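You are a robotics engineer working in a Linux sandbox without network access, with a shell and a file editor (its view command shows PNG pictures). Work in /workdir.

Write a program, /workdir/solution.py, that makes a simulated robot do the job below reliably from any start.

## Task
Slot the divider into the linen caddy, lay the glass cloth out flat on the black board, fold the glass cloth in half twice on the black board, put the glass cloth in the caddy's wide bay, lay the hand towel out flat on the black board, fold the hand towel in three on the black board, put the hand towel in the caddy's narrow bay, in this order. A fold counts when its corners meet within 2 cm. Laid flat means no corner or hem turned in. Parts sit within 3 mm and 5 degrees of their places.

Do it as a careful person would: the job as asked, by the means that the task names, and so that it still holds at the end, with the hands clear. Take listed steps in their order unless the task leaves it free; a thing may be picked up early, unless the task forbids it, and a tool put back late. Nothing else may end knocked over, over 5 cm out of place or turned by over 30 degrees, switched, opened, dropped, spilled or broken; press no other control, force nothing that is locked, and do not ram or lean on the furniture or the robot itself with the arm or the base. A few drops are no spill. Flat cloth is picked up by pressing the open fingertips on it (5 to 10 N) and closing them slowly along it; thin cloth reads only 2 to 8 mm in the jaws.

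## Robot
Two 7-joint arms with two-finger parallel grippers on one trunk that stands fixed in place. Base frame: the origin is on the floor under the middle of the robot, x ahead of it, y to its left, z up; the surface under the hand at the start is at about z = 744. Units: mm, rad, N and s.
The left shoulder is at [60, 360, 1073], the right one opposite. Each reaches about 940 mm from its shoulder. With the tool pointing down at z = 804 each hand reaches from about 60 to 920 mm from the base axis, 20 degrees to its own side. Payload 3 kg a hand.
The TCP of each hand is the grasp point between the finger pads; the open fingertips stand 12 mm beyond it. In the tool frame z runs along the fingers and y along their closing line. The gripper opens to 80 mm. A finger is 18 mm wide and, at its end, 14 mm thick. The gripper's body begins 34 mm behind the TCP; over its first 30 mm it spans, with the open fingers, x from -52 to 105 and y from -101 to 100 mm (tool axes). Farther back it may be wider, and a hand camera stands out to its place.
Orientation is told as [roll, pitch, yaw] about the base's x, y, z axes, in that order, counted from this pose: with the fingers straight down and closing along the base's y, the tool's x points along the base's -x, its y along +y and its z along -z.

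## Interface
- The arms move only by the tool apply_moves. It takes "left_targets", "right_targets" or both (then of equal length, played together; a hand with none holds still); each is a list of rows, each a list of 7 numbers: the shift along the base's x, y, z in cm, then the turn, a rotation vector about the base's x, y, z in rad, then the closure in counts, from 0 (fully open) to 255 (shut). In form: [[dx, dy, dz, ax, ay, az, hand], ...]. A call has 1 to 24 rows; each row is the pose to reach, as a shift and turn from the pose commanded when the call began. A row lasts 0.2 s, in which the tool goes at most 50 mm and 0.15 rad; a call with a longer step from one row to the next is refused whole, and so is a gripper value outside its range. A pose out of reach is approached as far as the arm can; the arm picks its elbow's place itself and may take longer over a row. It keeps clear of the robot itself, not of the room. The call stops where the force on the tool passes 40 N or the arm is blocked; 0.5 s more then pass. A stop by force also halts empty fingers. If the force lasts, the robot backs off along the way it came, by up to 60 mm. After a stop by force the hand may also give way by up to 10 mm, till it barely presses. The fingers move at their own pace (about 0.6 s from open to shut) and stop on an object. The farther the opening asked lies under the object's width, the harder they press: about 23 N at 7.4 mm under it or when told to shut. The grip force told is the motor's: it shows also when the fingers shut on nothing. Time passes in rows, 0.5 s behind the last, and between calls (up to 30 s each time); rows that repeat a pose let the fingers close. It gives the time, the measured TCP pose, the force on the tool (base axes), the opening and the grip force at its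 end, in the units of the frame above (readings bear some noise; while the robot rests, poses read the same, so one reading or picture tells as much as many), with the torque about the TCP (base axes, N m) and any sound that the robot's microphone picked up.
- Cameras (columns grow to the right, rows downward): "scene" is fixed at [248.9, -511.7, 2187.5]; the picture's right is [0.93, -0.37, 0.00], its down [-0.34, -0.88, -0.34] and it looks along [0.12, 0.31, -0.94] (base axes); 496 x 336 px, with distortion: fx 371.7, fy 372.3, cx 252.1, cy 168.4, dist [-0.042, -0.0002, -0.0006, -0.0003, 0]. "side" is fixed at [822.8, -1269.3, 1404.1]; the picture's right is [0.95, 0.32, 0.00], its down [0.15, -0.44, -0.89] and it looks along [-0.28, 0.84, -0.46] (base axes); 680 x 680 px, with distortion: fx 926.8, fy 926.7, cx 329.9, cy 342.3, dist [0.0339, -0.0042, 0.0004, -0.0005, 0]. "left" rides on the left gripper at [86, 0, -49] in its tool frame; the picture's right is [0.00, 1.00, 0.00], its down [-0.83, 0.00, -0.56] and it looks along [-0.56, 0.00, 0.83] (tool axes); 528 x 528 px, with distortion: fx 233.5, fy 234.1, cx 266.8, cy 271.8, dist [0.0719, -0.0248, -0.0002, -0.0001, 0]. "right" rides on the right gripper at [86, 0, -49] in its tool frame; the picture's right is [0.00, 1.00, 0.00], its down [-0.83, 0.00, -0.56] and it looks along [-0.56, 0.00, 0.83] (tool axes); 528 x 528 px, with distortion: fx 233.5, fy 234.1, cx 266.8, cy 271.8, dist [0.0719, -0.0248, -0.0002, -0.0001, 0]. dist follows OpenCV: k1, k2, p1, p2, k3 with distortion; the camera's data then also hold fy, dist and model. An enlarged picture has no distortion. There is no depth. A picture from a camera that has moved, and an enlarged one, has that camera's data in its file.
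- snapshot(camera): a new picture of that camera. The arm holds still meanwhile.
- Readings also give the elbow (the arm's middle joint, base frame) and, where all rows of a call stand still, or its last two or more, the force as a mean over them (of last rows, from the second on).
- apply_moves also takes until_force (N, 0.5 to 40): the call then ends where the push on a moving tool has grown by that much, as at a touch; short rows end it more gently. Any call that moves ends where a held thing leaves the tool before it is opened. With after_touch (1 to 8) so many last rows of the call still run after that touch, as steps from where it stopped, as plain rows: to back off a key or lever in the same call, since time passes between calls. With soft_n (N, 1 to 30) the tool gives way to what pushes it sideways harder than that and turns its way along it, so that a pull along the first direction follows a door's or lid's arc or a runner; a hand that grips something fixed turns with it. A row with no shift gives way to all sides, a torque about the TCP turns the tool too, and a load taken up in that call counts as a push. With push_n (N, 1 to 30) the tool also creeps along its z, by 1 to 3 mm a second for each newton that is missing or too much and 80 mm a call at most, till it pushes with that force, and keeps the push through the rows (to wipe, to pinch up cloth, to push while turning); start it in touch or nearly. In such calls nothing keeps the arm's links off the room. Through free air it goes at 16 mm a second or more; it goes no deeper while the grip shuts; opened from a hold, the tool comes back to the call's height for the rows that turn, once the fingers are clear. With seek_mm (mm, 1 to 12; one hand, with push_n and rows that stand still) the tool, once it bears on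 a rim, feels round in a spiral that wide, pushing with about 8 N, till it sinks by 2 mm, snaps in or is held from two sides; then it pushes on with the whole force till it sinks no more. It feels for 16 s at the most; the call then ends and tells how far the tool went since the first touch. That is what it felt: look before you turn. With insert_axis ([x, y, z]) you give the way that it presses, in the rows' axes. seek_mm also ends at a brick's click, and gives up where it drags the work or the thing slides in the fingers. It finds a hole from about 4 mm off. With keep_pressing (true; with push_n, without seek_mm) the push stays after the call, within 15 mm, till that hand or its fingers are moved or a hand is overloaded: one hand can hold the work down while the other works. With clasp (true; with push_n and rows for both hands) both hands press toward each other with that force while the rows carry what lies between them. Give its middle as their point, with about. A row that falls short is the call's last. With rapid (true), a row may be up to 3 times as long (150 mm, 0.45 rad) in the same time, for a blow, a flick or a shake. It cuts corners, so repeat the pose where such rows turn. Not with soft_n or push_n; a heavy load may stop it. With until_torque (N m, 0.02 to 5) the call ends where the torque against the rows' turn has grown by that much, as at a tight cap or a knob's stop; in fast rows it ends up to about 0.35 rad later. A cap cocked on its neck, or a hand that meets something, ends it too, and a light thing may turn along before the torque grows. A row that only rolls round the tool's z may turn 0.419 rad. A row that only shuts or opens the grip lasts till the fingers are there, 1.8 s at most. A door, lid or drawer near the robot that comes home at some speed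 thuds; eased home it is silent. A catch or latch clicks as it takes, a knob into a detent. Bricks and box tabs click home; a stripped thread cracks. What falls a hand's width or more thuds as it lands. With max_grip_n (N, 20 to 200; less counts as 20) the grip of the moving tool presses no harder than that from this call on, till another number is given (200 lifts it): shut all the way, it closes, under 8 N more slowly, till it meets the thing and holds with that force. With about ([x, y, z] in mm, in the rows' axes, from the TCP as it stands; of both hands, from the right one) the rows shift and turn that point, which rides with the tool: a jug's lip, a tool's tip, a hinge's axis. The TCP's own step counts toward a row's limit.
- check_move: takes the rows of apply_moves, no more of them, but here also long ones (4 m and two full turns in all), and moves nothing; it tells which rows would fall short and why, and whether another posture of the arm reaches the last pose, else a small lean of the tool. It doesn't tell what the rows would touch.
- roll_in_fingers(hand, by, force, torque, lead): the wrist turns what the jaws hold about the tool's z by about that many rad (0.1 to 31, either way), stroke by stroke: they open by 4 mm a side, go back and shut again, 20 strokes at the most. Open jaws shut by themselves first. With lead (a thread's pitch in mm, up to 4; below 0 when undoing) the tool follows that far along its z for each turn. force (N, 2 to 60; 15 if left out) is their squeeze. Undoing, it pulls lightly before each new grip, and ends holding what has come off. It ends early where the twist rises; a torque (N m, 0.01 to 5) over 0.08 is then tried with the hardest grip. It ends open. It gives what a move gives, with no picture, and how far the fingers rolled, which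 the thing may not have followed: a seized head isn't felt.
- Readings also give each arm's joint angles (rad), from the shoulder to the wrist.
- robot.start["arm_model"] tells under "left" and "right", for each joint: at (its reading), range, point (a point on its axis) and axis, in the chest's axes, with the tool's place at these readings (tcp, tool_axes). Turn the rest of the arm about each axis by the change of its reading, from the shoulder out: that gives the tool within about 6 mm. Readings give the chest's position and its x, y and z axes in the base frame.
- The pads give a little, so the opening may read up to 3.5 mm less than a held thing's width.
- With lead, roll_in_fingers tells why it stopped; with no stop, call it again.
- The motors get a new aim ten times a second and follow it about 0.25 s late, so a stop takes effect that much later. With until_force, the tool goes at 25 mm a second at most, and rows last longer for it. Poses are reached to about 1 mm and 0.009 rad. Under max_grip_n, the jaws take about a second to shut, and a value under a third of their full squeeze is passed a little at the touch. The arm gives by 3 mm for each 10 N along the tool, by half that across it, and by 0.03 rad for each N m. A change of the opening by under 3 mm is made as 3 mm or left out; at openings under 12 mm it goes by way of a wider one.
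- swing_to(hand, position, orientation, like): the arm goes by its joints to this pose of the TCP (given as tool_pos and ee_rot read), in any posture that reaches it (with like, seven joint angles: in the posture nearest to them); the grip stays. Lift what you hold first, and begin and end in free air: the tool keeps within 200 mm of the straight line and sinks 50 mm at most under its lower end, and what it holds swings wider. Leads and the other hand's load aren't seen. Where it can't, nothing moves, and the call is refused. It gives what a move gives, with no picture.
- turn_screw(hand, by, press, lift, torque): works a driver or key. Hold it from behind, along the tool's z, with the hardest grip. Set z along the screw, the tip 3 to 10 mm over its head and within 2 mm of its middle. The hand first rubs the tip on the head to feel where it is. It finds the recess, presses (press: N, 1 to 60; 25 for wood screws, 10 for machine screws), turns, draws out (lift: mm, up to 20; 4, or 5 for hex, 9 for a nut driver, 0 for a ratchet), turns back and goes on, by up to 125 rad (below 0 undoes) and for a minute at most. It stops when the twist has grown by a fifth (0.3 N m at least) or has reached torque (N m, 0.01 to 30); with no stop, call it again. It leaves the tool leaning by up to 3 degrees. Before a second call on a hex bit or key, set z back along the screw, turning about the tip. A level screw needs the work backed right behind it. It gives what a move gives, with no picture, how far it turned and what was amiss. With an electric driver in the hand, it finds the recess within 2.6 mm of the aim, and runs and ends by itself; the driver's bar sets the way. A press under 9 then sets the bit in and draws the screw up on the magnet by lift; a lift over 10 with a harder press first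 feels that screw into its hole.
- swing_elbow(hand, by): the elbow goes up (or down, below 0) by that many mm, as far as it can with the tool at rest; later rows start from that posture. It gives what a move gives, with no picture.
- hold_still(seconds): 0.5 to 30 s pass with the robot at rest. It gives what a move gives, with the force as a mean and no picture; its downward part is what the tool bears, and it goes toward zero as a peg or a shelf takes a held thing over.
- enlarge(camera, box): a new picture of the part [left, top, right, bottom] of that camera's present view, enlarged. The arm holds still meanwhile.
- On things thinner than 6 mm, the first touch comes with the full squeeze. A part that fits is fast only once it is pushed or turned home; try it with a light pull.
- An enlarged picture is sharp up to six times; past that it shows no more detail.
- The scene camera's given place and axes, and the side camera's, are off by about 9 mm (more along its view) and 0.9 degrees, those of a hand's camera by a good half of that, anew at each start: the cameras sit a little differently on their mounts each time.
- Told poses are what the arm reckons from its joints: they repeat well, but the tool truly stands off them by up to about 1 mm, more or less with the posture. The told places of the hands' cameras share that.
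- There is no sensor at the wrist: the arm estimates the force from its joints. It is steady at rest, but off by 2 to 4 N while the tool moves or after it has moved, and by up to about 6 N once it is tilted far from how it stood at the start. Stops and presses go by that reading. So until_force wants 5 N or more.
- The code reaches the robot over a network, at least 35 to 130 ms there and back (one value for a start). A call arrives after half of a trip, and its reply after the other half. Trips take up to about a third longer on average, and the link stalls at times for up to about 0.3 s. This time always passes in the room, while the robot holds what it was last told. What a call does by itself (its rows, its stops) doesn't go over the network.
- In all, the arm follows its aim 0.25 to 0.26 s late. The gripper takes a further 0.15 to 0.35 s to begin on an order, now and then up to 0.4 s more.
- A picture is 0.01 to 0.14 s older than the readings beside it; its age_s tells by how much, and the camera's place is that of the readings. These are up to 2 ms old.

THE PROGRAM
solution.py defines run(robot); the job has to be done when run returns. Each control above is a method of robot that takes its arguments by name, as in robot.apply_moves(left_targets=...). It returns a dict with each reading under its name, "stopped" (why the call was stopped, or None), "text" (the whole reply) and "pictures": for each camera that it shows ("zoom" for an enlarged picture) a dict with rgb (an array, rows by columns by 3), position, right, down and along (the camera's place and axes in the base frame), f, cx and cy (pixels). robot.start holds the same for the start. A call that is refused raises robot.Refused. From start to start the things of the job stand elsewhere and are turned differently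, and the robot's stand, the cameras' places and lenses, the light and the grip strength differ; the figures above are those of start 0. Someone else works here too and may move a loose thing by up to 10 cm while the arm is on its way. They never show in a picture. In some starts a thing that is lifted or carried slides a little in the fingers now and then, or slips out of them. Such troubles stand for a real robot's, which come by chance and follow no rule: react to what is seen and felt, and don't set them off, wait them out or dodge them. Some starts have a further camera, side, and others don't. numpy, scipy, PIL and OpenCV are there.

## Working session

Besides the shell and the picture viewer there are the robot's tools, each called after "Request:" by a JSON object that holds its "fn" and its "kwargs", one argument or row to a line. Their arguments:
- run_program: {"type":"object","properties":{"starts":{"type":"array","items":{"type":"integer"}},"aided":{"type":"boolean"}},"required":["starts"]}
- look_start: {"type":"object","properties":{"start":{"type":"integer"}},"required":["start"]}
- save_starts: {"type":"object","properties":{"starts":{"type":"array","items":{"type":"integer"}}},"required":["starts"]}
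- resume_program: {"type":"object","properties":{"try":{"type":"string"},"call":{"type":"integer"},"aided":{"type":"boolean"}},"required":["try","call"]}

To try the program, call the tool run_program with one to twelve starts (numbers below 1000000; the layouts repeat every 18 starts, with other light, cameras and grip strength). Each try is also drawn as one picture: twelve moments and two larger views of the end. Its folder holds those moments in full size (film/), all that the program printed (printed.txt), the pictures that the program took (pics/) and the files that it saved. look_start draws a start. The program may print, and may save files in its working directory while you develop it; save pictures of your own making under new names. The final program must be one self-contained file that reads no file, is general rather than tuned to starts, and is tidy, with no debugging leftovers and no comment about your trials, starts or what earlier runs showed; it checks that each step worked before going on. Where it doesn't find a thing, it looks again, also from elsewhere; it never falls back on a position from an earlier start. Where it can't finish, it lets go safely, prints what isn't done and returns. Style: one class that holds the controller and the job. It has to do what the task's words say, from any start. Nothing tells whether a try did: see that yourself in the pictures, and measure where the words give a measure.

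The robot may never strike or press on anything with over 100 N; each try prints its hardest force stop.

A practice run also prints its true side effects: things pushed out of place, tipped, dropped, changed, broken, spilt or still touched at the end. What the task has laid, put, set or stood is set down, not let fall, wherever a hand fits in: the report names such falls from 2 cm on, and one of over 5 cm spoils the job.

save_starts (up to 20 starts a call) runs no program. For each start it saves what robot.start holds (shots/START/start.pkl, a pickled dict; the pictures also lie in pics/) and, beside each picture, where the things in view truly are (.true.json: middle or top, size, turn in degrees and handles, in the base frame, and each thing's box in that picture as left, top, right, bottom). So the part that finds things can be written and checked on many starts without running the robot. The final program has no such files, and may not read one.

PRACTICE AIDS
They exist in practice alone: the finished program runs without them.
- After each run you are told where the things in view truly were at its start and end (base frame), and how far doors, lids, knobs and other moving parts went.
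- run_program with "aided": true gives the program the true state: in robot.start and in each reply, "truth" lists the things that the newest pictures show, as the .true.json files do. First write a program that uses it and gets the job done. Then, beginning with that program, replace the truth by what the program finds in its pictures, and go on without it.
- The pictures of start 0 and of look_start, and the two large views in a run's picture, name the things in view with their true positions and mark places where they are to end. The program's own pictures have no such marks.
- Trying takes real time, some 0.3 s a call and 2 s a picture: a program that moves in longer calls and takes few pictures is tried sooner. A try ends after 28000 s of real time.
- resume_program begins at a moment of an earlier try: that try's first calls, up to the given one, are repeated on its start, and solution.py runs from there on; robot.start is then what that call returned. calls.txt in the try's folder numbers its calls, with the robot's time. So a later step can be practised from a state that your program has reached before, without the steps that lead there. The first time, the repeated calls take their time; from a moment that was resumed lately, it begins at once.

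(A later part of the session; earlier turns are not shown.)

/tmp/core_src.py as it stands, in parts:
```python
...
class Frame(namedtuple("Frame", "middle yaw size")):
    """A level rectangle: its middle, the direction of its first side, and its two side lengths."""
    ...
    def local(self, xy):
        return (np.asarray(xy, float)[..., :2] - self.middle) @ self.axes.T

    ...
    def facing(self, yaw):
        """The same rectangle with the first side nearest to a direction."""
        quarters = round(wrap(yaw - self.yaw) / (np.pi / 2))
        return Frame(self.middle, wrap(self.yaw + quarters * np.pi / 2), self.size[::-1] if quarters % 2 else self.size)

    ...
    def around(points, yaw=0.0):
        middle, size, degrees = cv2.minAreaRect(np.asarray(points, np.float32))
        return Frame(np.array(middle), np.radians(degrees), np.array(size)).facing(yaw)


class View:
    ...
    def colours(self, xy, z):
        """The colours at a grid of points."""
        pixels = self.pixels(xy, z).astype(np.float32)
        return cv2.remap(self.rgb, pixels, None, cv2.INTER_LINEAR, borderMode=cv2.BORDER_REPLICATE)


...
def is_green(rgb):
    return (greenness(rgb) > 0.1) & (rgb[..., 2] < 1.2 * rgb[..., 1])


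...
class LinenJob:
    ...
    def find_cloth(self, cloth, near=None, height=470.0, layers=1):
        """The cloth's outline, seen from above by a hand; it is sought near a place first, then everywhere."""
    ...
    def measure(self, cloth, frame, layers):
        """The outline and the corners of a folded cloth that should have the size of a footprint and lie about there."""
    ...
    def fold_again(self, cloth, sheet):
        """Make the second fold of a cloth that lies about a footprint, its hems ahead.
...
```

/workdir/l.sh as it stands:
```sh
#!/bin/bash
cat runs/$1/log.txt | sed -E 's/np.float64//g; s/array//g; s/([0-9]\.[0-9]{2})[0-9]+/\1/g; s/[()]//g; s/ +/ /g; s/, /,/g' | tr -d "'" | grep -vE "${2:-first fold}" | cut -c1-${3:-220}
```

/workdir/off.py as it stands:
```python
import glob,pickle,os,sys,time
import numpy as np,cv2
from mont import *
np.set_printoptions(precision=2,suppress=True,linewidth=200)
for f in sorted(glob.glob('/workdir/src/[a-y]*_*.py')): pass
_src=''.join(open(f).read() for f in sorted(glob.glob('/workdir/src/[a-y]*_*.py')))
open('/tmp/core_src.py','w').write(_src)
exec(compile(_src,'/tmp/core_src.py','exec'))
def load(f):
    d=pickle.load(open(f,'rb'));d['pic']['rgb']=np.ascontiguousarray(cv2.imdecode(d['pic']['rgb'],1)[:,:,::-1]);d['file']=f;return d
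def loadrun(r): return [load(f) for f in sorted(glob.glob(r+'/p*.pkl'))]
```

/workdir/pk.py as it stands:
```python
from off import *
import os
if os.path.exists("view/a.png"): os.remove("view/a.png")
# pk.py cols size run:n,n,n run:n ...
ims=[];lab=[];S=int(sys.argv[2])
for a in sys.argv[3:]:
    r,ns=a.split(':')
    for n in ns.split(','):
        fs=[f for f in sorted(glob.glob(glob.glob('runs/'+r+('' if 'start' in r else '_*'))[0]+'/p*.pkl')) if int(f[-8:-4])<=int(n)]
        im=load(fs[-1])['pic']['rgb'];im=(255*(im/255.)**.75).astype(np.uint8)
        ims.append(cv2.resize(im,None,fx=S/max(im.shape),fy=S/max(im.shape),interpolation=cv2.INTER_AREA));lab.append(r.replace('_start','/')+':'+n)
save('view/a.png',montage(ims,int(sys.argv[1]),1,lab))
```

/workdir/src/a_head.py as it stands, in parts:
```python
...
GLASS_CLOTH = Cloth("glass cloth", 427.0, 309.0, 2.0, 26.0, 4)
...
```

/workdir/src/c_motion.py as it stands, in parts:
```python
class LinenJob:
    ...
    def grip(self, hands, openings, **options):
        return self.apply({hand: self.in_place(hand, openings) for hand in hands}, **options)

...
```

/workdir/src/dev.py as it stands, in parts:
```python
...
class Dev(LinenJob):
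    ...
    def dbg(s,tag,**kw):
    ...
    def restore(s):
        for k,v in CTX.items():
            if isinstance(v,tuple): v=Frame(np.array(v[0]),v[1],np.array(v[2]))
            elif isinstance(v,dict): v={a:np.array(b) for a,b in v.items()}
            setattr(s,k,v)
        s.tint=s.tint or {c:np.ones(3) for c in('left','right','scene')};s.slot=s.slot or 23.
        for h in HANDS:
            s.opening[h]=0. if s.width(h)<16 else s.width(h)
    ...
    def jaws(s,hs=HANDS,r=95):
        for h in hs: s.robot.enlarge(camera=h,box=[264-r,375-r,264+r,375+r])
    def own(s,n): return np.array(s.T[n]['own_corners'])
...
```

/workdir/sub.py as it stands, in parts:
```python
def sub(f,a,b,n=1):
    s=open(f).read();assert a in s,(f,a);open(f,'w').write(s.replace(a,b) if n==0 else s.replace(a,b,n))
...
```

```bash
cd /workdir; ls -d runs/08*; ./l.sh '083*' xxx 260
```

```text
runs/080_start27
runs/081_start36
runs/081_start37
runs/081_start39
runs/081_start40
runs/081_start41
runs/081_start42
runs/081_start44
runs/081_start46
runs/081_start47
runs/081_start50
runs/081_start51
runs/081_start52
runs/082_start36
runs/082_start37
runs/082_start39
runs/082_start40
runs/082_start41
runs/082_start42
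runs/082_start44
runs/082_start46
runs/082_start47
runs/082_start50
runs/082_start51
runs/082_start52
runs/083_start27
[9 255|17] flat? [3.2 2.8 2.7 7.1] -8.21 3.68 5.91 1.03 -0.07
[9 255|17] DBG look {} [[813,-419,748],[733,-127,754],[314,-227,746],[399,-531,747]] 1.0
[9 255|17] first fold 0.95
[12 258|24] DBG pair {shown: 1.0,count: 766} [[813,-419,748],[733,-127,754],[314,-227,746],[399,-531,747]] 1.0
[15 263|36] felt {left: -0.5,2.9,right: 2.4,1.2}
[16 265|45] pinched [left,True,2.36,2.4,42.0,6.9,right,True,3.73,1.8,41.9,13.0]
[17 266|48] lifted [2.4,1.8]
[19 270|60] DBG taut {} [[405,-530,763],[332,-236,763],[347,-221,1172],[428,-514,1176]] 0.11
[24 275|80] DBG fold top {seen: [[30.0,-9.0],[29.0,-3.0]]} [[469,-513,746],[382,-219,751],[599,-152,927],[681,-442,931]] 0.56
[27 278|95] DBG fold top {seen: [[-5.0,-7.0],[-6.0,-10.5]]} [[469,-513,746],[383,-219,751],[414,-210,769],[497,-500,772]] 0.51
[28 280|100] DBG fold down {way: [-1. ,-0.3],w: [2.4,1.8]} [[465,-520,745],[385,-223,752],[408,-221,755],[490,-509,760]] 0.51
[36 288|121] untwist right 105.57 [1.07,0.47,-1.17,1.77,0.36,1.54,-0.29]
[37 291|123] untwisted [0.07,0.22,0.0,1.78,-0.01,1.48,-0.00]
[37 291|123] DBG measured {layers: 2,size: [215. ,316.1],errors: [-2. ,-6.9,3.2,7.7],blunt: 3.27,strays: 5.0} [[458,-522,746],[384,-222,752],[386,-223,757],[469,-516,757]] 0.51
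[37 291|123] second fold 0.88
[40 305|144] DBG pair {shown: 0.99,count: 1007} [[458,-522,746],[384,-222,752],[386,-223,757],[469,-516,757]] 0.51
[44 311|158] felt {left: 0.7,2.0,right: 1.0,2.0}
[45 314|171] pinched [left,True,2.33,5.2,42.2,7.0,right,True,2.94,4.5,41.8,4.9]
[46 314|177] lifted [5.2,4.5]
[48 316|185] DBG behind {hand: left,shade: [0.03,0.07,0.08,0.12],w: 5.2,f: 42.4} [[447,-503,746],[399,-264,798],[410,-261,808],[457,-497,756]] 0.42
[49 316|187] DBG behind {hand: right,shade: [-0.59,-0.33,-0.29,-0.26],w: 4.5,f: 41.9} [[447,-503,746],[399,-264,798],[410,-261,807],[457,-497,756]] 0.42
[50 319|203] DBG taut {} [[360,-164,758],[383,-207,1049],[394,-204,1058],[376,-184,761]] 0.09
[54 322|243] DBG fold top {seen: [[-68.0,4.0],[16.0,-1.0]]} [[392,-252,751],[440,-404,872],[452,-402,881],[396,-258,746]] 0.29
[57 326|278] DBG fold top {seen: [[-30.5,4.0],[-2.0,-1.5]]} [[392,-251,750],[415,-295,776],[425,-292,787],[396,-257,746]] 0.27
[58 328|295] DBG fold down {way: [-0.3,1. ],w: [4.9,4.5]} [[390,-250,751],[405,-294,763],[416,-292,772],[395,-256,746]] 0.27
[66 336|319] DBG measured {layers: 4,size: [158.2,213. ],errors: [ 5.8,9.6,-3.5,-0.5],blunt: 2.55,strays: 6.66} [[390,-249,750],[402,-288,750],[402,-281,770],[394,-257,745]] 0.27
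[66 336|319] END
```

```bash
cd /workdir && ls runs/083_start27/*.pkl | xargs -n1 basename | tr '\n' ' '; python3 pk.py 4 450 083_start27:20,23,24,26,27,29,35,51,53,54,56,57,59,65,66
```

```text
d0009_look.pkl d0012_pair.pkl d0019_taut.pkl d0024_fold_top.pkl d0027_fold_top.pkl d0028_fold_down.pkl d0037_measured.pkl d0040_pair.pkl d0048_behind.pkl d0049_behind.pkl d0050_taut.pkl d0054_fold_top.pkl d0057_fold_top.pkl d0058_fold_down.pkl d0066_measured.pkl p0002.pkl p0004.pkl p0006.pkl p0008.pkl p0009.pkl p0011.pkl p0012.pkl p0020.pkl p0021.pkl p0023.pkl p0024.pkl p0026.pkl p0027.pkl p0029.pkl p0035.pkl p0036.pkl p0039.pkl p0040.pkl p0048.pkl p0049.pkl p0051.pkl p0053.pkl p0054.pkl p0056.pkl p0057.pkl p0059.pkl p0065.pkl p0066.pkl 
```

View /workdir/view/a.png

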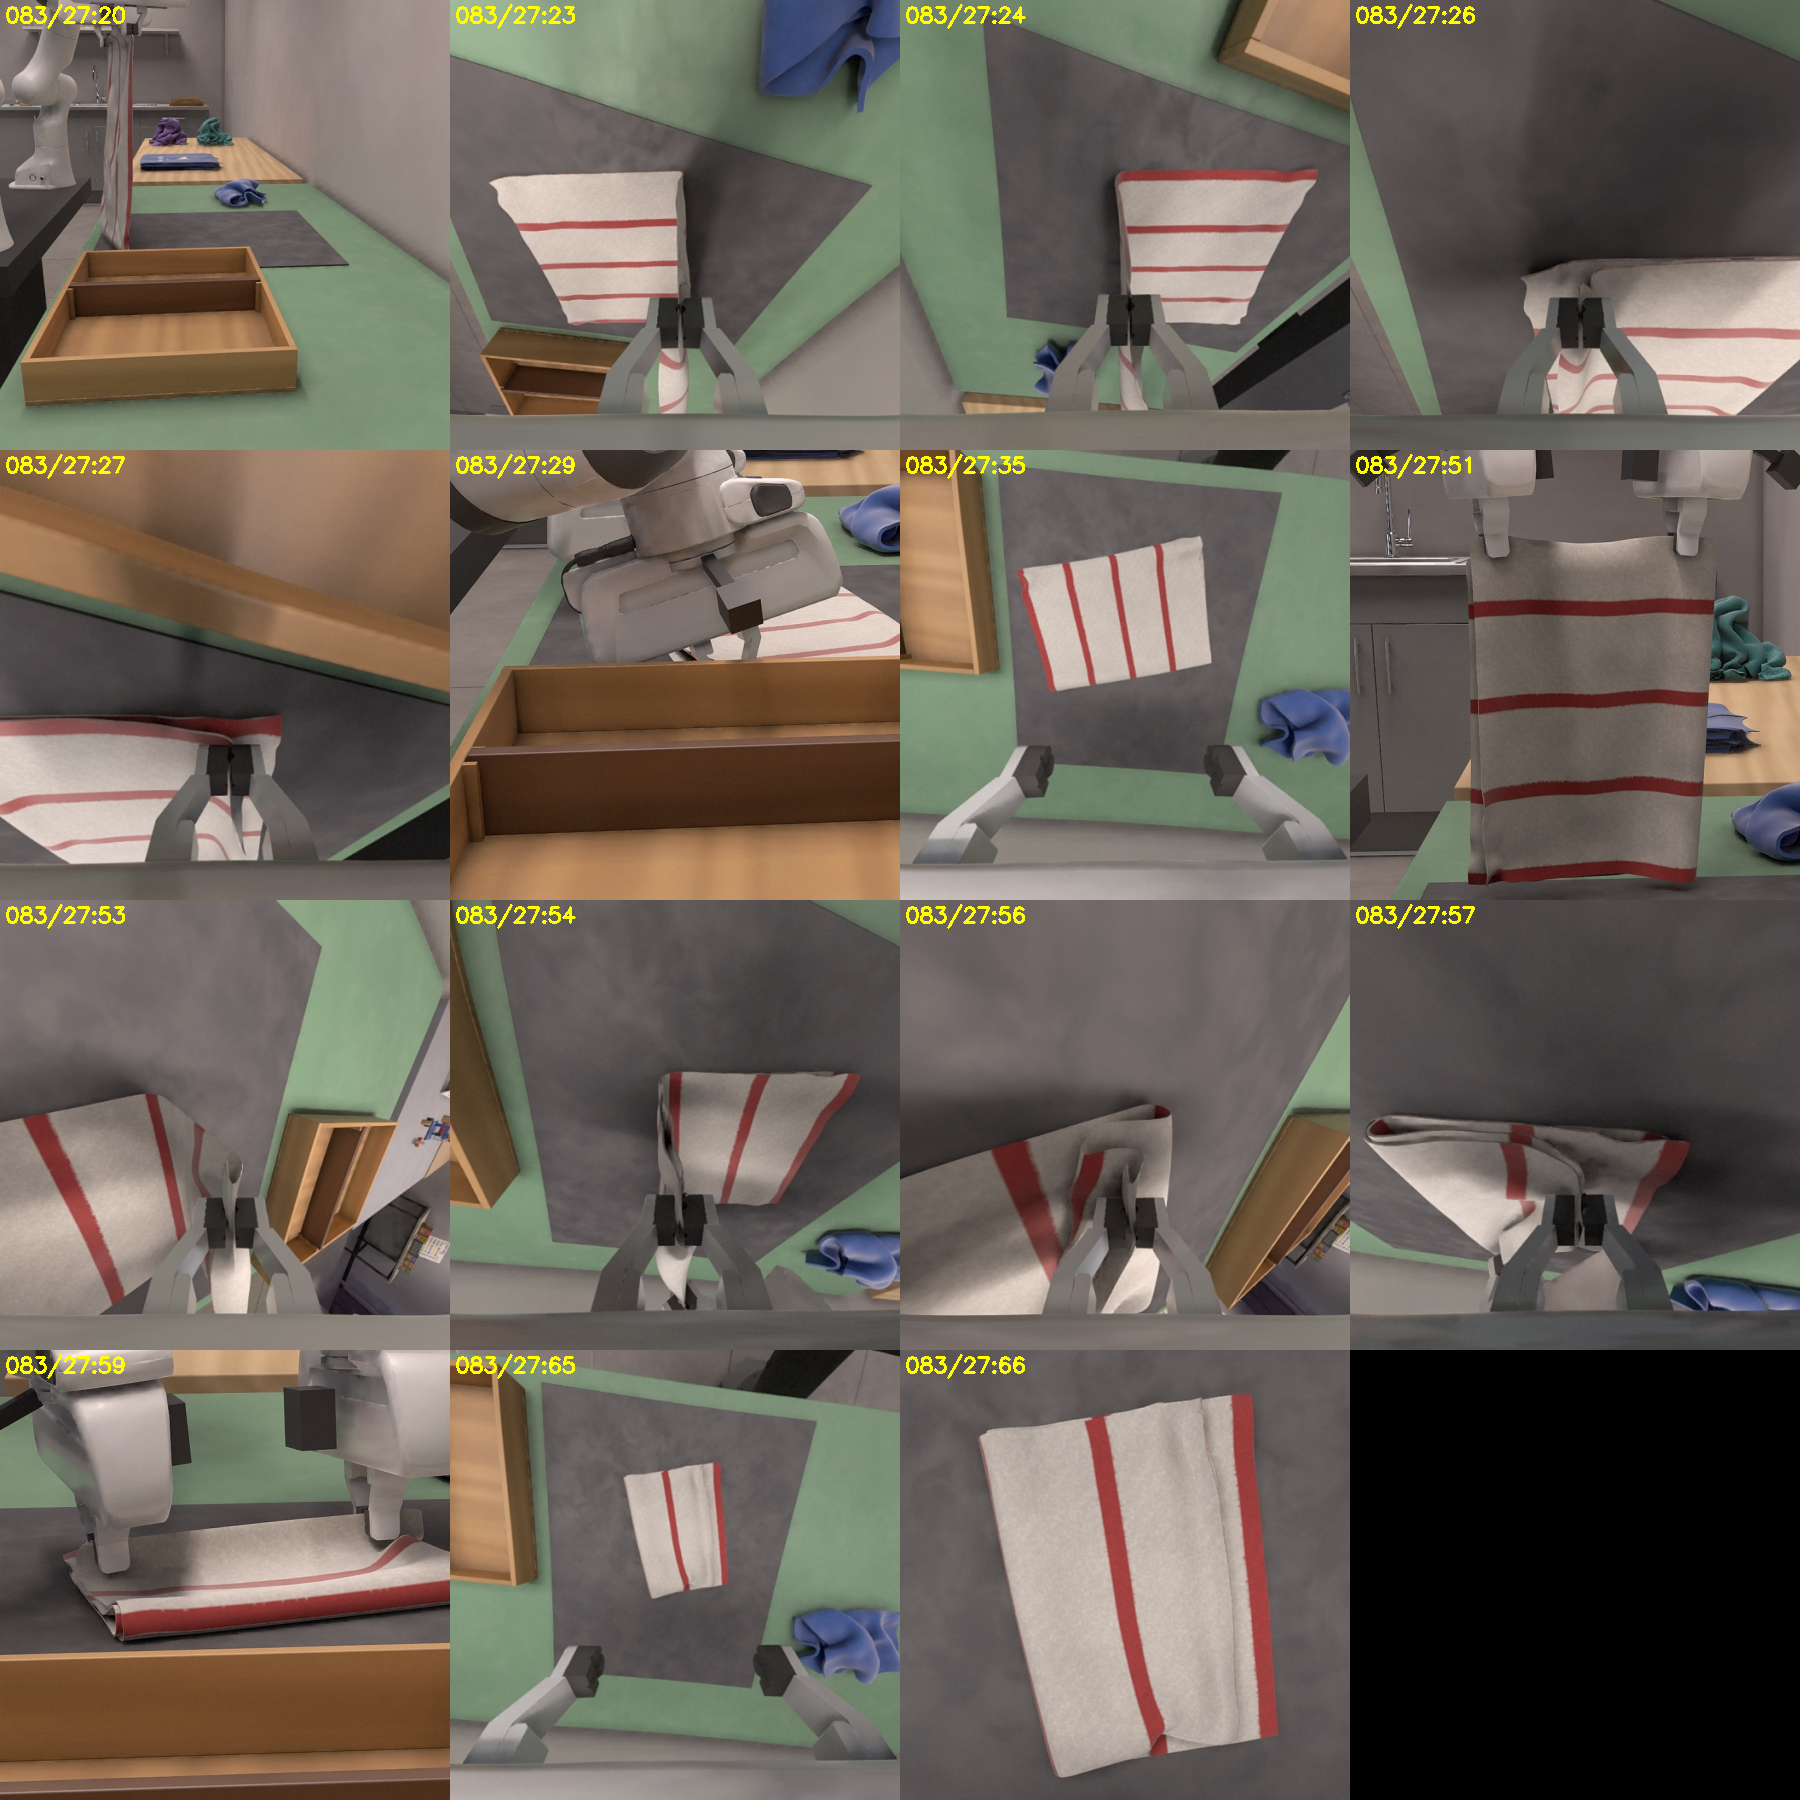

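```bash
cd /workdir && cat src/b2_cloth.py; cat exp/e19.py; ls exp
```

```text
def prism_mask(view, frame, low, high):
    """The pixels that a box with this footprint covers."""
    rim = np.vstack([points for _, _, points, _ in frame_sides(frame, 15.0, 0.0)])
    pixels = np.vstack([view.pixels(rim, z) for z in (low, high)])
    hull = cv2.convexHull(np.clip(pixels, -20000, 20000).round().astype(np.int32))
    return cv2.fillConvexPoly(np.zeros(view.size[::-1], np.uint8), hull, 1) > 0


def cloth_likeness(rgb, cloth):
    """For each pixel, above 0 where it has the cloth's colours; the table's green is taken to read 100."""
    red, green, blue = np.moveaxis(rgb, -1, 0)
    if cloth is HAND_TOWEL:
        return (blue - np.maximum(red, green)) / (blue + 12) - 0.2
    scarlet = (red - green - 2 * np.abs(green - blue)) / (red + 12)
    pale = np.minimum((red + green) / 200 - 0.92, 3 * (0.24 - np.ptp(rgb, axis=-1) / (rgb.max(axis=-1) + 1)))
    pale = np.minimum(pale, 3 * (0.12 - greenness(rgb)))
    return np.maximum(np.maximum(scarlet - 0.25, pale), np.minimum(red / 100 - 0.9, scarlet))


def cloth_shade(rgb, cloth):
    """A shade that drops sharply from the cloth to the board, in light and in shadow."""
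    if cloth is HAND_TOWEL:
        return 1.5 * cloth_likeness(rgb, cloth)
    return np.log(rgb[..., 0] + 8) + 1.5 * np.maximum(redness(rgb) - 0.1, 0)


def hem_seen(view, cloth, board, expected, outward, lines, reach=90.0):
    """How far beyond a point the cloth's outermost edge lies, on those of some lines beside it that show one."""
    ticks = np.arange(-reach, reach + 1)
    grid = expected[:2] + ticks[:, None, None] * outward + lines
    colours = cv2.blur(view.colours(grid, expected[2]), (3, 2))
    seen = view.shows(grid, expected[2]) & (board.outside(grid) < 18)
    shade = cloth_shade(colours, cloth)
    inner, outer = np.minimum(shade[2:-6], shade[:-8]), np.maximum(shade[6:-2], shade[8:])
    edges = (inner > np.maximum(outer + 0.17, 0)) & seen[:-8] & seen[8:] & ~is_green(colours[:-8])
    return [ticks[np.flatnonzero(line)[-1] + 2] for line in edges.T if line.any()]


def corner_seen(view, cloth, board, expected, ways):
    """How far a corner of the cloth lies from a point, in the two directions that lead out of the cloth; nan if unseen."""
    def edge(outward, along, lines):
        found = hem_seen(view, cloth, board, expected, outward, np.outer(lines, along))
        return np.median(found) if len(found) > 5 else np.nan

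    ahead = edge(*ways, np.arange(-50.0, 0.0))
    return np.array([ahead, np.nan if np.isnan(ahead) else edge(*ways[::-1], ahead + np.arange(-20.0, -4.0))])


def trace_edge(view, start, end, z, slack):
    """Follow the plainest edge that leads from within slack of one place to within slack of another.

    Returns its points, 3 mm apart, and for each whether an edge shows there.
    """
    along = unit(end - start)
    runs, offsets = np.arange(0, np.linalg.norm(end - start)), np.arange(-45.0, 46.0)
    grid = start + runs[:, None, None] * along + offsets[:, None] * normal_of(along)
    slope = np.abs(ndimage.gaussian_filter(np.log(view.colours(grid, z)[..., 2] + 8), (2.0, 1.0), order=(0, 1)))[::3]
    cost = -np.minimum(slope / 0.03, 1) - 0.3 * np.minimum(slope / 0.2, 1)
    cost[[0, -1]] += 1000 * (np.abs(offsets) > slack)
    total, steps = cost[0], []
    for row in cost[1:]:
        options = np.stack([np.r_[np.inf, total[:-1]] + 0.12, total, np.r_[total[1:], np.inf] + 0.12])
        steps.append(options.argmin(axis=0) - 1)
        total = options.min(axis=0) + row
    path = [int(np.argmin(total))]
    for step in steps[::-1]:
        path.append(path[-1] + step[path[-1]])
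    cells = np.arange(len(path)), path[::-1]
    return grid[::3][cells], slope[cells] > 0.018


class Outline:
    """The outline of a lying cloth, anticlockwise in steps of 1 mm."""

    def __init__(self, view, pixels, z, whole):
        points = view.on_level(pixels, z)
        area = cv2.contourArea(points.astype(np.float32), oriented=True)
        loop = np.vstack([points, points[:1]])[::1 if area > 0 else -1]
        run = np.concatenate([[0], np.cumsum(np.linalg.norm(np.diff(loop, axis=0), axis=1))])
        self.points = np.stack([np.interp(np.arange(0, run[-1]), run, loop[:, k]) for k in (0, 1)], -1)
        self.view, self.z, self.area, self.whole = view, z, abs(area), whole
        moments = cv2.moments(self.points.astype(np.float32))
        self.middle = np.array([moments["m10"], moments["m01"]]) / moments["m00"]

    @staticmethod
    def find(view, cloth, table, caddy, layers=1):
        """The cloth's outline on the table or in the caddy; None if the view doesn't show it."""
        likeness = cloth_likeness(cv2.GaussianBlur(view.rgb, (0, 0), 0.7), cloth)
        allowed = prism_mask(view, table._replace(size=table.size - 10), TABLE_Z, TABLE_Z)
        likeness -= 0.18 * (cloth is GLASS_CLOTH) * prism_mask(view, caddy._replace(size=caddy.size + 10), TABLE_Z, RIM_Z)
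        height, width = allowed.shape
        last_row = min(view.centre[1] + view.last_row * view.focal[1], height)
        allowed[int(last_row):] = False
        likeness = cv2.resize(np.where(allowed, likeness, -0.3).astype(np.float32), None, fx=2, fy=2)
        mask = largest(opened(ndimage.binary_fill_holes(closed(opened(likeness > 0, 1), 3)), 2))
        if mask.sum() < 300:
            return None
        contour = max(cv2.findContours(mask.astype(np.uint8), cv2.RETR_EXTERNAL, cv2.CHAIN_APPROX_NONE)[0], key=len)
        pixels = ndimage.gaussian_filter1d(contour[:, 0] / 2 - 0.25, 1.5, axis=0, mode="wrap")
        whole = bool(np.all((pixels > 2) & (pixels < (width - 3, last_row - 3))))
        outline = Outline(view, pixels, BOARD_Z + 0.85 * loft(cloth, layers), whole)
        return outline if outline.area > 5000 else None

    def is_oblong(self, cloth):
        return self.area > 0.74 * cloth.long * cloth.short

    def edges_shown(self, view, cloth):
        """For each point of the outline that is in another view, whether the cloth ends near it there too."""
        along = np.roll(self.points, -8, axis=0) - np.roll(self.points, 8, axis=0)
        grid = self.points[:, None] + np.array([[0.7], [-0.7]]) * normal_of(along.T).T[:, None]
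        colours = cv2.blur(view.colours(grid, self.z), (1, 9))
        inner, outer = cloth_shade(colours, cloth).T
        return ((inner > outer + 0.17) & ~is_green(colours[:, 0]))[view.shows(grid, self.z).all(axis=1)]

    def edge(self, index, way, length):
        """The line that fits the outline on one side of a point: a point, its direction, the worst misfit."""
        part = self.points[(index + way * np.arange(length // 5, length)) % len(self.points)]
        middle = part.mean(axis=0)
        along = np.linalg.svd(part - middle, full_matrices=False)[2][0]
        along = along * np.sign(along @ (part[-1] - part[0]))
        return middle, along, float(np.abs((part - middle) @ normal_of(along)).max())

    def wedge(self, index, length):
        """The wedge of two lines at a point: its apex, directions, angle and how far the outline falls short of it."""
        (first, one, rough_one), (second, two, rough_two) = self.edge(index, -1, length), self.edge(index, 1, length)
        angle = float(np.arccos(np.clip(one @ two, -1, 1)))
        if not 0.7 < angle < 2.3:
            return self.points[index], (one, two), angle, np.inf
        apex = first + one * np.linalg.solve(np.array([one, -two]).T, second - first)[0]
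        return apex, (one, two), angle, max(np.linalg.norm(self.points - apex, axis=1).min(), 1.5 * rough_one, 1.5 * rough_two)

    def tips(self, oblong):
        """The outline's points; an open corner is square, between straight hems, and but in an oblong outline sharp."""
        def bend(span):
            back, ahead = self.points - np.roll(self.points, span, 0), np.roll(self.points, -span, 0) - self.points
            return wrap(np.arctan2(*ahead.T[::-1]) - np.arctan2(*back.T[::-1]))

        sharp = bend(6) + bend(14) + bend(30)
        tips = []
        for index in np.flatnonzero((sharp == ndimage.maximum_filter1d(sharp, 51, mode="wrap")) & (sharp > 1.8)):
            apex, edges, angle, blunt = self.wedge(index, 28)
            wide = [unit(self.points[(index + way * 50) % len(self.points)] - self.points[index]) for way in (-1, 1)]
            spread = float(np.arccos(np.clip(wide[0] @ wide[1], -1, 1)))
            square = float(np.exp(-((angle - np.pi / 2) / 0.3) ** 2 - ((spread - np.pi / 2) / 0.3) ** 2
                                  - (max(blunt - 1.8, 0) / 1.5) ** 2))
            tips.append(Tip(apex, edges, spread, square) if square > 0.4 else Tip(self.points[index], wide, spread, square))
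            apex, edges, angle, blunt = self.wedge(index, 90)
            if oblong and square <= 0.4 and blunt < 18 and abs(angle - np.pi / 2) < 0.4:
                tips[-1] = Tip(apex, edges, angle, 0.8 - blunt / 50, max(np.linalg.norm(self.points - apex, axis=1).min() - 3, 0))
        return tips

    def span(self, xy, way, reach=60):
        """From where to where the cloth extends along a line through a point in it, over a finger's width."""
        offsets = self.points - xy
        along = (offsets @ way)[(np.abs(offsets @ normal_of(way)) < 10) & (np.abs(offsets @ way) < reach)]
        if (along < 0).sum() < 16 or (along > 0).sum() < 16:
            return -reach, reach
        return along.min(), along.max()

    def corners(self, yaw):
        """The four corners of a roughly oblong cloth, in the order of a Frame's, and how blunt the worst is."""
        frame = Frame.around(self.points, yaw)
        corners, worst = [], 0.0
        for way in Frame(np.zeros(2), frame.yaw, np.ones(2)).corners():
            index = int(np.argmax(self.points @ way))
            apex = self.wedge(index, 55)[0]
            blunt = np.linalg.norm(self.points - apex, axis=1).min()
            corners.append(apex if blunt < 25 else self.points[index])
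            worst = max(worst, blunt)
        return np.array(corners), float(worst)

    def strays(self, corners):
        """How far the outline strays from the straight lines between corners."""
        ring = corners.astype(np.float32)
        return max(abs(cv2.pointPolygonTest(ring, (float(x), float(y)), True)) for x, y in self.points[::4])


def side_lengths(corners):
    return np.linalg.norm(np.roll(corners, -1, axis=0) - corners, axis=1)
VAR=10
class Exp(Dev):
    sidepics=('carry','peeled');tries=1;rounds=2
    def main(s):
        s.restore();c=(GLASS_CLOTH,HAND_TOWEL)[VAR//10];s.cur=c.name
        if VAR//10: s.heap=None
        if VAR%10==0: return s.put_away(c,[])
        o=s.find_cloth(c,s.board.middle,380.);P=Frame.around(o.points);P=P.facing(P.yaw+np.pi/2*np.argmax(P.size))
        if P.local(s.own(c.name).mean(0))[0]<0:P=P.facing(P.yaw+np.pi)
        s.stow(c,P,np.sign(P.local(s.own(c.name).mean(0))[1]))
ctx.py
ctx19.txt
ctx27.txt
e10.py
e11.py
e12.py
e13.py
e14.py
e15.py
e16.py
e17.py
e18.py
e19.py
e20.py
e21.py
e22.py
e23.py
e24.py
e25.py
e26.py
e27.py
e28.py
e3.py
e30.py
e4.py
e5.py
e6.py
e7.py
e8.py
e9.py
```

```bash
cd /workdir && sed -n 1,175p src/b1_view.py; cat src/d_look.py
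```

```text
class Frame(namedtuple("Frame", "middle yaw size")):
    """A level rectangle: its middle, the direction of its first side, and its two side lengths."""

    @property
    def axes(self):
        return np.array([heading(self.yaw), normal_of(heading(self.yaw))])

    def world(self, local):
        return self.middle + np.asarray(local, float) @ self.axes

    def local(self, xy):
        return (np.asarray(xy, float)[..., :2] - self.middle) @ self.axes.T

    def corners(self):
        return self.world(np.array([[-1, -1], [1, -1], [1, 1], [-1, 1]]) * self.size / 2)

    def outside(self, xy):
        """How far points lie outside the rectangle; below 0 inside."""
        return np.max(np.abs(self.local(xy)) - self.size / 2, axis=-1)

    def facing(self, yaw):
        """The same rectangle with the first side nearest to a direction."""
        quarters = round(wrap(yaw - self.yaw) / (np.pi / 2))
        return Frame(self.middle, wrap(self.yaw + quarters * np.pi / 2), self.size[::-1] if quarters % 2 else self.size)

    @staticmethod
    def through(corners):
        """The rectangle that comes nearest to four corners, given in the order of its own."""
        first, second = np.array([[-1, 1, 1, -1], [-1, -1, 1, 1]]) @ corners / 2
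        return Frame(corners.mean(axis=0), angle_of(first - normal_of(second)), np.linalg.norm([first, second], axis=1))

    @staticmethod
    def around(points, yaw=0.0):
        middle, size, degrees = cv2.minAreaRect(np.asarray(points, np.float32))
        return Frame(np.array(middle), np.radians(degrees), np.array(size)).facing(yaw)


class View:
    """A picture with its camera.

    mount corrects a hand camera's told place (shift and turn, in its own axes); gain scales the colours.
    """

    def __init__(self, picture, mount=None, gain=1.0):
        self.picture, self.gain = picture, gain
        self.last_row = np.inf if mount is None else FINGER_ROW
        self.eye = np.array(picture["position"], float)
        self.axes = np.array([picture["right"], picture["down"], picture["along"]], float).T
        if mount is not None:
            self.eye = self.eye + self.axes @ mount[:3]
            self.axes = self.axes @ turn(mount[3:])
        self.focal = np.array([picture["f"], picture.get("fy") or picture["f"]], float)
        self.centre = np.array([picture["cx"], picture["cy"]], float)
        self.lens = np.zeros(5) if picture.get("dist") is None else np.array(picture["dist"], float)

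    @property
    def rgb(self):
        return (self.picture["rgb"] * self.gain).astype(np.float32)

    @property
    def size(self):
        return np.array(self.picture["rgb"].shape[1::-1])

    def distort(self, ideal):
        k1, k2, p1, p2, k3 = self.lens
        x, y = ideal[..., 0], ideal[..., 1]
        r2 = np.minimum(x * x + y * y, 3.0)
        gain = 1 + r2 * (k1 + r2 * (k2 + r2 * k3))
        return np.stack([x * gain + 2 * p1 * x * y + p2 * (r2 + 2 * x * x),
                         y * gain + p1 * (r2 + 2 * y * y) + 2 * p2 * x * y], -1)

    def ideal(self, xy, z):
        xy = np.asarray(xy, float)
        seen = (xy - self.eye[:2]) @ self.axes[:2] + (np.asarray(z, float) - self.eye[2])[..., None] * self.axes[2]
        return seen[..., :2] / np.maximum(seen[..., 2:], 1.0)

    def pixels(self, xy, z):
        return self.distort(self.ideal(xy, z)) * self.focal + self.centre

    def shows(self, xy, z):
        """Whether points are in the picture, clear of the hand's own fingers."""
        ideal = self.ideal(xy, z)
        pixels = self.distort(ideal) * self.focal + self.centre
        inside = np.all((pixels >= 1) & (pixels <= self.size - 2), axis=-1)
        return inside & (ideal[..., 1] < self.last_row)

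    def on_level(self, pixels, z):
        """Where the rays of pixels meet a height."""
        bent = (np.asarray(pixels, float) - self.centre) / self.focal
        ideal = bent
        for _ in range(6):
            ideal = ideal + bent - self.distort(ideal)
        rays = ideal @ self.axes[:, :2].T + self.axes[:, 2]
        return self.eye[:2] + rays[..., :2] * ((z - self.eye[2]) / rays[..., 2])[..., None]

    def colours(self, xy, z):
        """The colours at a grid of points."""
        pixels = self.pixels(xy, z).astype(np.float32)
        return cv2.remap(self.rgb, pixels, None, cv2.INTER_LINEAR, borderMode=cv2.BORDER_REPLICATE)


class Plan:
    """A picture redrawn to scale as it falls on a level plane; rows run along x, columns along y."""

    def __init__(self, view, middle, reach, z, step):
        self.step, self.origin = step, np.asarray(middle[:2], float) - reach
        ticks = np.arange(0, 2 * reach, step)
        self.xy = self.origin + np.stack(np.meshgrid(ticks, ticks, indexing="ij"), -1)
        self.seen = view.shows(self.xy, z)
        self.rgb = view.colours(self.xy, z)


def greenness(rgb):
    return (rgb[..., 1] - np.maximum(rgb[..., 0], 0.5 * (rgb[..., 0] + rgb[..., 2]))) / (rgb[..., 1] + 8)


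def is_green(rgb):
    return (greenness(rgb) > 0.1) & (rgb[..., 2] < 1.2 * rgb[..., 1])


def is_grey(rgb):
    return (np.ptp(rgb, axis=-1) < 0.3 * rgb.max(axis=-1) + 2) & (greenness(rgb) < 0.06)


def is_wood(rgb):
    red, green, blue = np.moveaxis(rgb, -1, 0)
    return (red > 1.08 * green) & (green > 1.04 * blue) & (red > 1.25 * blue + 4)


def redness(rgb):
    return (rgb[..., 0] - rgb[..., 1]) / (rgb[..., 0] + 8)


def disc(radius):
    return cv2.getStructuringElement(cv2.MORPH_ELLIPSE, (2 * radius + 1, 2 * radius + 1))


def opened(mask, radius):
    return cv2.morphologyEx(mask.astype(np.uint8), cv2.MORPH_OPEN, disc(radius)) > 0


def closed(mask, radius):
    return cv2.morphologyEx(mask.astype(np.uint8), cv2.MORPH_CLOSE, disc(radius)) > 0


def largest(mask):
    labels, count = ndimage.label(mask)
    return labels == 1 + np.argmax(np.bincount(labels.ravel())[1:]) if count else mask


# How a box-shaped thing stands out: the height of its top, the shade that changes at its edge, and a test
# of the colours just inside and just outside that edge.
Looks = namedtuple("Looks", "top shade parts")
BOARD_LOOKS = Looks(BOARD_Z, lambda c: c[..., 1], lambda inner, outer: is_grey(inner) & is_green(outer))
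CADDY_LOOKS = Looks(RIM_Z, lambda c: c[..., 0] - 0.5 * c[..., 2],
                    lambda inner, outer: is_wood(inner) & (inner[..., 0] > 85)
                    & (~is_wood(outer) | (outer[..., 0] < 0.6 * inner[..., 0])))
DIVIDER_LOOKS = Looks(TABLE_Z + DIVIDER_HEIGHT, lambda c: c[..., 1] - 0.8 * c[..., 0],
                      lambda inner, outer: (redness(inner) > 0.1) & (redness(outer) < 0.05))


def edge_pixels(view, points, outward, z, reach, looks):
    """Look across a straight edge at points along it; returns the pixels at which the shade changes."""
    spans = np.linalg.norm(view.pixels(points + outward, z) - view.pixels(points, z), axis=-1)
    steps = 0.25 / np.maximum(spans, 0.05)
    half = int(np.ceil(reach / steps.min())) + 14
    offsets = steps[:, None] * np.arange(-half, half + 1)
    lines = points[:, None] + offsets[..., None] * outward
    colours, seen = view.colours(lines, z), view.shows(lines, z)
    smooth = ndimage.uniform_filter1d(colours, 5, axis=1)
    fits = looks.parts(smooth[:, :-24], smooth[:, 24:]) & seen[:, :-24] & seen[:, 24:]
    fits &= np.abs(offsets[:, 12:-12]) <= reach
    slope = np.abs(ndimage.gaussian_filter1d(looks.shade(colours), 3.0, axis=1, order=1))
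    found = []

    # ------------------------------------------------------------------ looking

    def picture(self, camera):
        """A new view, its colours scaled so that the board is neutral and the table's green reads 100."""
        view = View(self.robot.snapshot(camera=camera)["pictures"][camera], self.mount.get(camera), self.tint.get(camera, 1.0))
        if self.tint:
            rgb = view.rgb
            top = is_green(cv2.blur(rgb, (5, 5))) & prism_mask(view, self.table, TABLE_Z, TABLE_Z)
            if top.sum() > 200:
                view.gain = view.gain * 100 / np.percentile(rgb[top][:, 1], 60)
        return view

    def enlarged(self, camera, view, points, z, margin):
        """A closer view of the part of a view that holds these points."""
        pixels = np.vstack([view.pixels(points + margin * heading(a), z) for a in np.arange(8) * np.pi / 4])
        box = np.concatenate([np.clip(pixels.min(axis=0), 0, view.size), np.clip(pixels.max(axis=0), 0, view.size)])
        reply = self.robot.enlarge(camera=camera, box=[int(v) for v in box])
        return View(reply["pictures"]["zoom"], self.mount.get(camera), view.gain)

    def view_pose(self, hand, target, height, twists=(0.0, 0.5, -0.5)):
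        """A pose from which a hand's camera looks down on a place, and how far it has to stand off."""
        bearing = self.bearing(hand, target)
        for back in (0, -40, 40, -80, 80, -120, 120, -160, 160, 200, 240, 280, 320, 360, 400, 450, 500, 600):
            for tilt in (0.35, 0.2, 0.05):
                for yaw in bearing - SIDE[hand] * np.array(twists):
                    eye = target - heading(yaw) * height * np.tan(0.37 - tilt) - heading(bearing) * back
                    aside = back * np.cos(yaw - bearing) / height
                    pose = self.camera_pose(hand, at_height(eye, BOARD_Z + height), yaw, tilt - 0.8 * np.arctan(aside))
                    if self.reaches(hand, pose):
                        return pose, float(np.linalg.norm(eye - target))
        raise Trouble("no view of a place from the %s hand" % hand)

    def look(self, hand, target, height, twists=(0.0, 0.5, -0.5)):
        self.travel({hand: self.view_pose(hand, target, height, twists)[0]})
        return self.picture(hand)

    def overview(self):
        self.travel({})
        return self.picture("scene")

    def find_workplace(self):
        """Find table, board and caddy, and true up the hand cameras on the board's edges."""
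        scene = self.overview()
        self.table, rough, self.caddy = survey(scene)
        for hand, place in (("right", (550, -350)), ("right", (550, -650)), ("left", (550, 100))):
            if rough is None or self.caddy is None:
                table, board, caddy = survey(self.look(hand, np.array(place), 560))
                self.table, rough, self.caddy = self.table or table, rough or board, self.caddy or caddy
        if rough is None or self.caddy is None:
            raise Trouble("the board or the caddy isn't seen")
        shots = [(hand, self.robot.start["pictures"][hand]) for hand in HANDS]
        for hand, offset, height, twist in (("left", (0, 0), 430, 0.0), ("left", (-170, 170), 230, 1.2),
                                            ("left", (60, 190), 260, -1.0), ("right", (0, 0), 430, 0.0),
                                            ("right", (-170, 130), 220, 1.4), ("right", (170, -170), 220, 2.4),
                                            ("right", (170, -170), 220, -1.2)):
            shots.append((hand, self.look(hand, rough.world(offset), height, (twist,)).picture))
        self.tint = {hand: tint_of([View(p, self.mount[hand]) for h, p in shots if h == hand], rough) for hand in HANDS}
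        self.tint["scene"] = tint_of([scene], rough)
        self.board, self.mount, misfit = calibrate(shots, rough, self.mount, self.tint)
        self.log("calibrated", self.board, misfit, self.tint)
        if misfit > 1:
            raise Trouble("the board's edges aren't seen clearly")
        shift = self.board.corners()[2] - rough.corners()[2]
        self.table = self.table._replace(middle=self.table.middle + shift, yaw=self.board.yaw)
        self.caddy = self.squared(self.caddy._replace(middle=self.caddy.middle + shift))

    @staticmethod
    def squared(caddy):
        """A rough footprint of the caddy with its true size, the first side along the slot."""
        return caddy.facing(caddy.yaw + np.pi / 2 * np.argmin(caddy.size))._replace(size=CADDY_SIZE)

    def level(self, xy, margin=0.0):
        """The height of what lies under the highest of some points."""
        return BOARD_Z if np.min(self.board.outside(xy)) < margin else TABLE_Z

    def hand_for(self, xy):
        return min(HANDS, key=lambda hand: np.linalg.norm(xy - self.shoulder[hand][:2]))

    def above(self, hand, frame, z, yaw=None):
        """The pose over a thing's middle with the jaws across its first side, as near to a yaw as can be."""
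        yaw = self.bearing(hand, frame.middle) - 0.5 * SIDE[hand] if yaw is None else yaw
        at = at_height(frame.middle, z)
        return Pose(at, min(self.yaws(hand, at, frame.yaw), key=lambda y: abs(y - yaw)), 80.0, self.lean_for(hand, at))

    def look_along(self, hand, frame):
        """A view from over a thing's first axis that shows both its ends."""
        pose = self.above(hand, frame, RIM_Z + 270)
        at = pose.at - at_height(50 * heading(pose.yaw), 0.0)
        self.travel({hand: pose._replace(at=at, lean=self.lean_for(hand, at))})
        return self.picture(hand)

    def find_caddy(self):
        """Measure the caddy from straight above; returns the view."""
        for attempt in range(5):
            view = self.look_along(self.hand_for(self.caddy.middle), self.caddy)
            caddy, support = fit_box(view, self.caddy, (110.0, 40.0, 10.0, 4.0), CADDY_LOOKS)
            self.log("caddy", caddy, support.tolist())
            moved = np.linalg.norm(caddy.middle - self.caddy.middle)
            if support.max(axis=1).min() >= 10:
                self.caddy = caddy
                if moved < 25 and (support.min() >= 6 or attempt > 1):
                    return view
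            else:
                self.caddy = self.squared(survey(self.overview())[2] or self.caddy)
        raise Trouble("the caddy isn't seen clearly")

    def find_cloth(self, cloth, near=None, height=470.0, layers=1):
        """The cloth's outline, seen from above by a hand; it is sought near a place first, then everywhere."""
        places = [near, None] + [self.table.world((x, y)) for y in (450, 0, -450) for x in (-120, 120)]
        for place in places[near is None:]:
            if place is None:
                rough = Outline.find(self.overview(), cloth, self.table, self.caddy)
                if rough is None:
                    continue
                place = rough.middle
            for rise in (0.0, 50.0, 90.0):
                hand = min(HANDS, key=lambda h: self.view_pose(h, place, height + rise)[1]
                           + 0.05 * np.linalg.norm(place - self.shoulder[h][:2]))
                view = self.look(hand, place, height + rise)
                outline = Outline.find(view, cloth, self.table, self.caddy, layers)
                other = Outline.find(view, HAND_TOWEL, self.table, self.caddy) if cloth is GLASS_CLOTH else None
                if other and (other.whole or self.heap is None):
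                    self.heap = Frame.around(other.points)
                if outline is None:
                    break
                place = Frame.around(outline.points).middle
                if outline.whole:
                    close = self.enlarged(hand, view, outline.points, BOARD_Z, 25.0)
                    self.untwist()
                    return Outline.find(close, cloth, self.table, self.caddy, layers) or outline
        raise Trouble("the %s isn't seen" % cloth.name)
```

```bash
cd /workdir && cat > /tmp/p.py <<'E'
from sub import *
sub('src/b2_cloth.py',"& seen[:-8] & seen[8:] & ~is_green(colours[:-8])\n    return [ticks","& seen[:-8] & seen[8:] & ~is_green(colours[:-8]) & (colours[8:, :, 0] < 85)\n    return [ticks")
E
PYTHONPATH=. python3 /tmp/p.py
cat > exp/e31.py <<'E'
VAR=28
DOUBLE_BITE=VAR
class Exp(Dev):
    sidepics=("fold down",);tries=1;rounds=1;leeway=80;fine=False
    def shove(s,*a): return None
    def take_corners(s,c,p):
        r=super().take_corners(c,p)
        if r: s.jaws()
        return r
    def let_go(s,hands,away=(0.,0.),opening=60.):
        if opening>70:
            s.jaws();s.grip(hands,[30]);s.jaws(r=130);s.dbg('open30')
        super().let_go(hands,away,opening)
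    def main(s):
        s.restore();c=GLASS_CLOTH;s.cur=c.name
        o=s.find_cloth(c,s.board.middle,380.,2);P=Frame.around(o.points);P=P.facing(P.yaw+np.pi/2*np.argmin(P.size))
        if P.local(s.own(c.name).mean(0))[0]<0:P=P.facing(P.yaw+np.pi)
        fc=s.find_cloth;s.find_cloth=lambda *a:(setattr(s,'find_cloth',fc),o)[1]
        p=s.fold_again(c,P._replace(size=np.array([215.,312.])))
        s.measure(c,p.facing(p.yaw+np.pi/2),c.layers)
E
./v.sh e31 28
```

```text
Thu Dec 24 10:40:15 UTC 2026
```

Request:
{"fn": "resume_program", "kwargs": {
  "try": "083_start27",
  "call": 37,
  "aided": true
}}

```text
start 27: the program ran to its end; ended at 59 s after 6 calls; force stops 0; side effects: none; picture: runs/084_start27/film.png
truly, at the start (base frame, mm): divider middle [741.0, -730.0, 766.0], turned 18.0 degrees; glass cloth middle [471.0, 39.0, 774.0], its own corners [[492.0, 18.0, 741.0], [493.0, -76.0, 757.0], [534.0, 0.0, 755.0], [405.0, 177.0, 741.0]], 16% lying open; black board top [575.0, -322.0, 744.0], turned -90.0 degrees; caddy's wide bay top [480.0, -836.0, 746.0], turned -90.0 degrees; hand towel middle [689.0, 56.0, 761.0], its own corners [[715.0, 52.0, 743.0], [744.0, -43.0, 765.0], [772.0, 33.0, 761.0], [710.0, 181.0, 746.0]], 31% lying open; caddy's narrow bay top [480.0, -651.0, 746.0], turned -90.0 degrees; linen caddy middle [480.0, -755.0, 767.0], turned -90.0 degrees
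truly, at the end (base frame, mm): divider middle [524.0, -621.0, 781.0], turned 0.0 degrees; glass cloth middle [471.0, 39.0, 774.0], its own corners [[492.0, 18.0, 741.0], [493.0, -76.0, 757.0], [534.0, 0.0, 755.0], [405.0, 177.0, 741.0]], 16% lying open; black board top [575.0, -322.0, 744.0], turned -90.0 degrees; caddy's wide bay top [480.0, -836.0, 746.0], turned -90.0 degrees; hand towel middle [689.0, 56.0, 761.0], its own corners [[715.0, 52.0, 743.0], [744.0, -43.0, 765.0], [772.0, 33.0, 761.0], [710.0, 181.0, 746.0]], 31% lying open; caddy's narrow bay top [480.0, -651.0, 746.0], turned -90.0 degrees
```

```bash
cd /workdir; ./l.sh '084*' xxx 260;  ls runs/084_start27/p*.pkl | xargs -n1 basename | tr '\n' ' '; head -5 runs/083_start27/calls.txt; tail -3 runs/083_start27/calls.txt
```

```text
[5 56|7] untwist left 155.12 [0.15,-0.66,-0.79,2.48,-0.49,1.21,-0.33]
[6 59|9] untwisted [-0.85,-0.46,0.09,2.51,0.04,1.08,-0.79]
[6 59|9] DBG measured {layers: 2,size: [215.,312.],errors: [-105.1,-128.3,-139.5,-43. ],blunt: 11.21,strays: 37.79} [[492,18,741],[493,-76,757],[534,0,755],[405,177,741]] 0.16
[6 59|9] EXC Traceback most recent call last:
 File "solution.py",line 2073,in run
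 try: j.main
 ~~~~~~^^
 File "solution.py",line 2102,in main
 p=s.fold_againc,P._replacesize=np.[215.,312.]
 File "solution.py",line 1845,in fold_again
 outline,corners = self.measurecloth,sheet,2
 ~~~~~~~~~~~~^^^^^^^^^^^^^^^^^
 File "solution.py",line 1697,in measure
 raise Trouble"the %s isnt folded true" % cloth.name
<run_path>.Trouble: the glass cloth isnt folded true

[6 59|9] END
p0002.pkl p0004.pkl p0005.pkl 1 2.8 s apply_moves
2 2.9 s snapshot
3 6.3 s apply_moves
4 6.4 s snapshot
5 7.9 s apply_moves
201 335.7 s apply_moves
202 335.8 s snapshot
203 336.2 s enlarge
```

Request:
{"fn": "resume_program", "kwargs": {
  "try": "083_start27",
  "call": 174,
  "aided": true
}}

```text
start 27: the program ran to its end; ended at 316 s after 21 calls; force stops 1, the hardest at 40 N; side effects: linen glass cloth is still touched; picture: runs/085_start27/film.png
truly, at the start (base frame, mm): divider middle [741.0, -730.0, 766.0], turned 18.0 degrees; glass cloth middle [471.0, 39.0, 774.0], its own corners [[492.0, 18.0, 741.0], [493.0, -76.0, 757.0], [534.0, 0.0, 755.0], [405.0, 177.0, 741.0]], 16% lying open; black board top [575.0, -322.0, 744.0], turned -90.0 degrees; caddy's wide bay top [480.0, -836.0, 746.0], turned -90.0 degrees; hand towel middle [689.0, 56.0, 761.0], its own corners [[715.0, 52.0, 743.0], [744.0, -43.0, 765.0], [772.0, 33.0, 761.0], [710.0, 181.0, 746.0]], 31% lying open; caddy's narrow bay top [480.0, -651.0, 746.0], turned -90.0 degrees; linen caddy middle [480.0, -755.0, 767.0], turned -90.0 degrees
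truly, at the end (base frame, mm): divider middle [479.0, -733.0, 772.0], turned 90.0 degrees; glass cloth middle [511.0, -298.0, 752.0], its own corners [[391.0, -214.0, 747.0], [412.0, -271.0, 782.0], [409.0, -272.0, 786.0], [400.0, -230.0, 746.0]], 29% lying open; black board top [575.0, -322.0, 744.0], turned -90.0 degrees; caddy's wide bay top [478.0, -836.0, 746.0], turned -90.0 degrees; hand towel middle [689.0, 56.0, 761.0], its own corners [[715.0, 52.0, 743.0], [744.0, -43.0, 765.0], [772.0, 33.0, 761.0], [710.0, 181.0, 746.0]], 31% lying open; caddy's narrow bay top [478.0, -651.0, 746.0], turned -90.0 degrees
```

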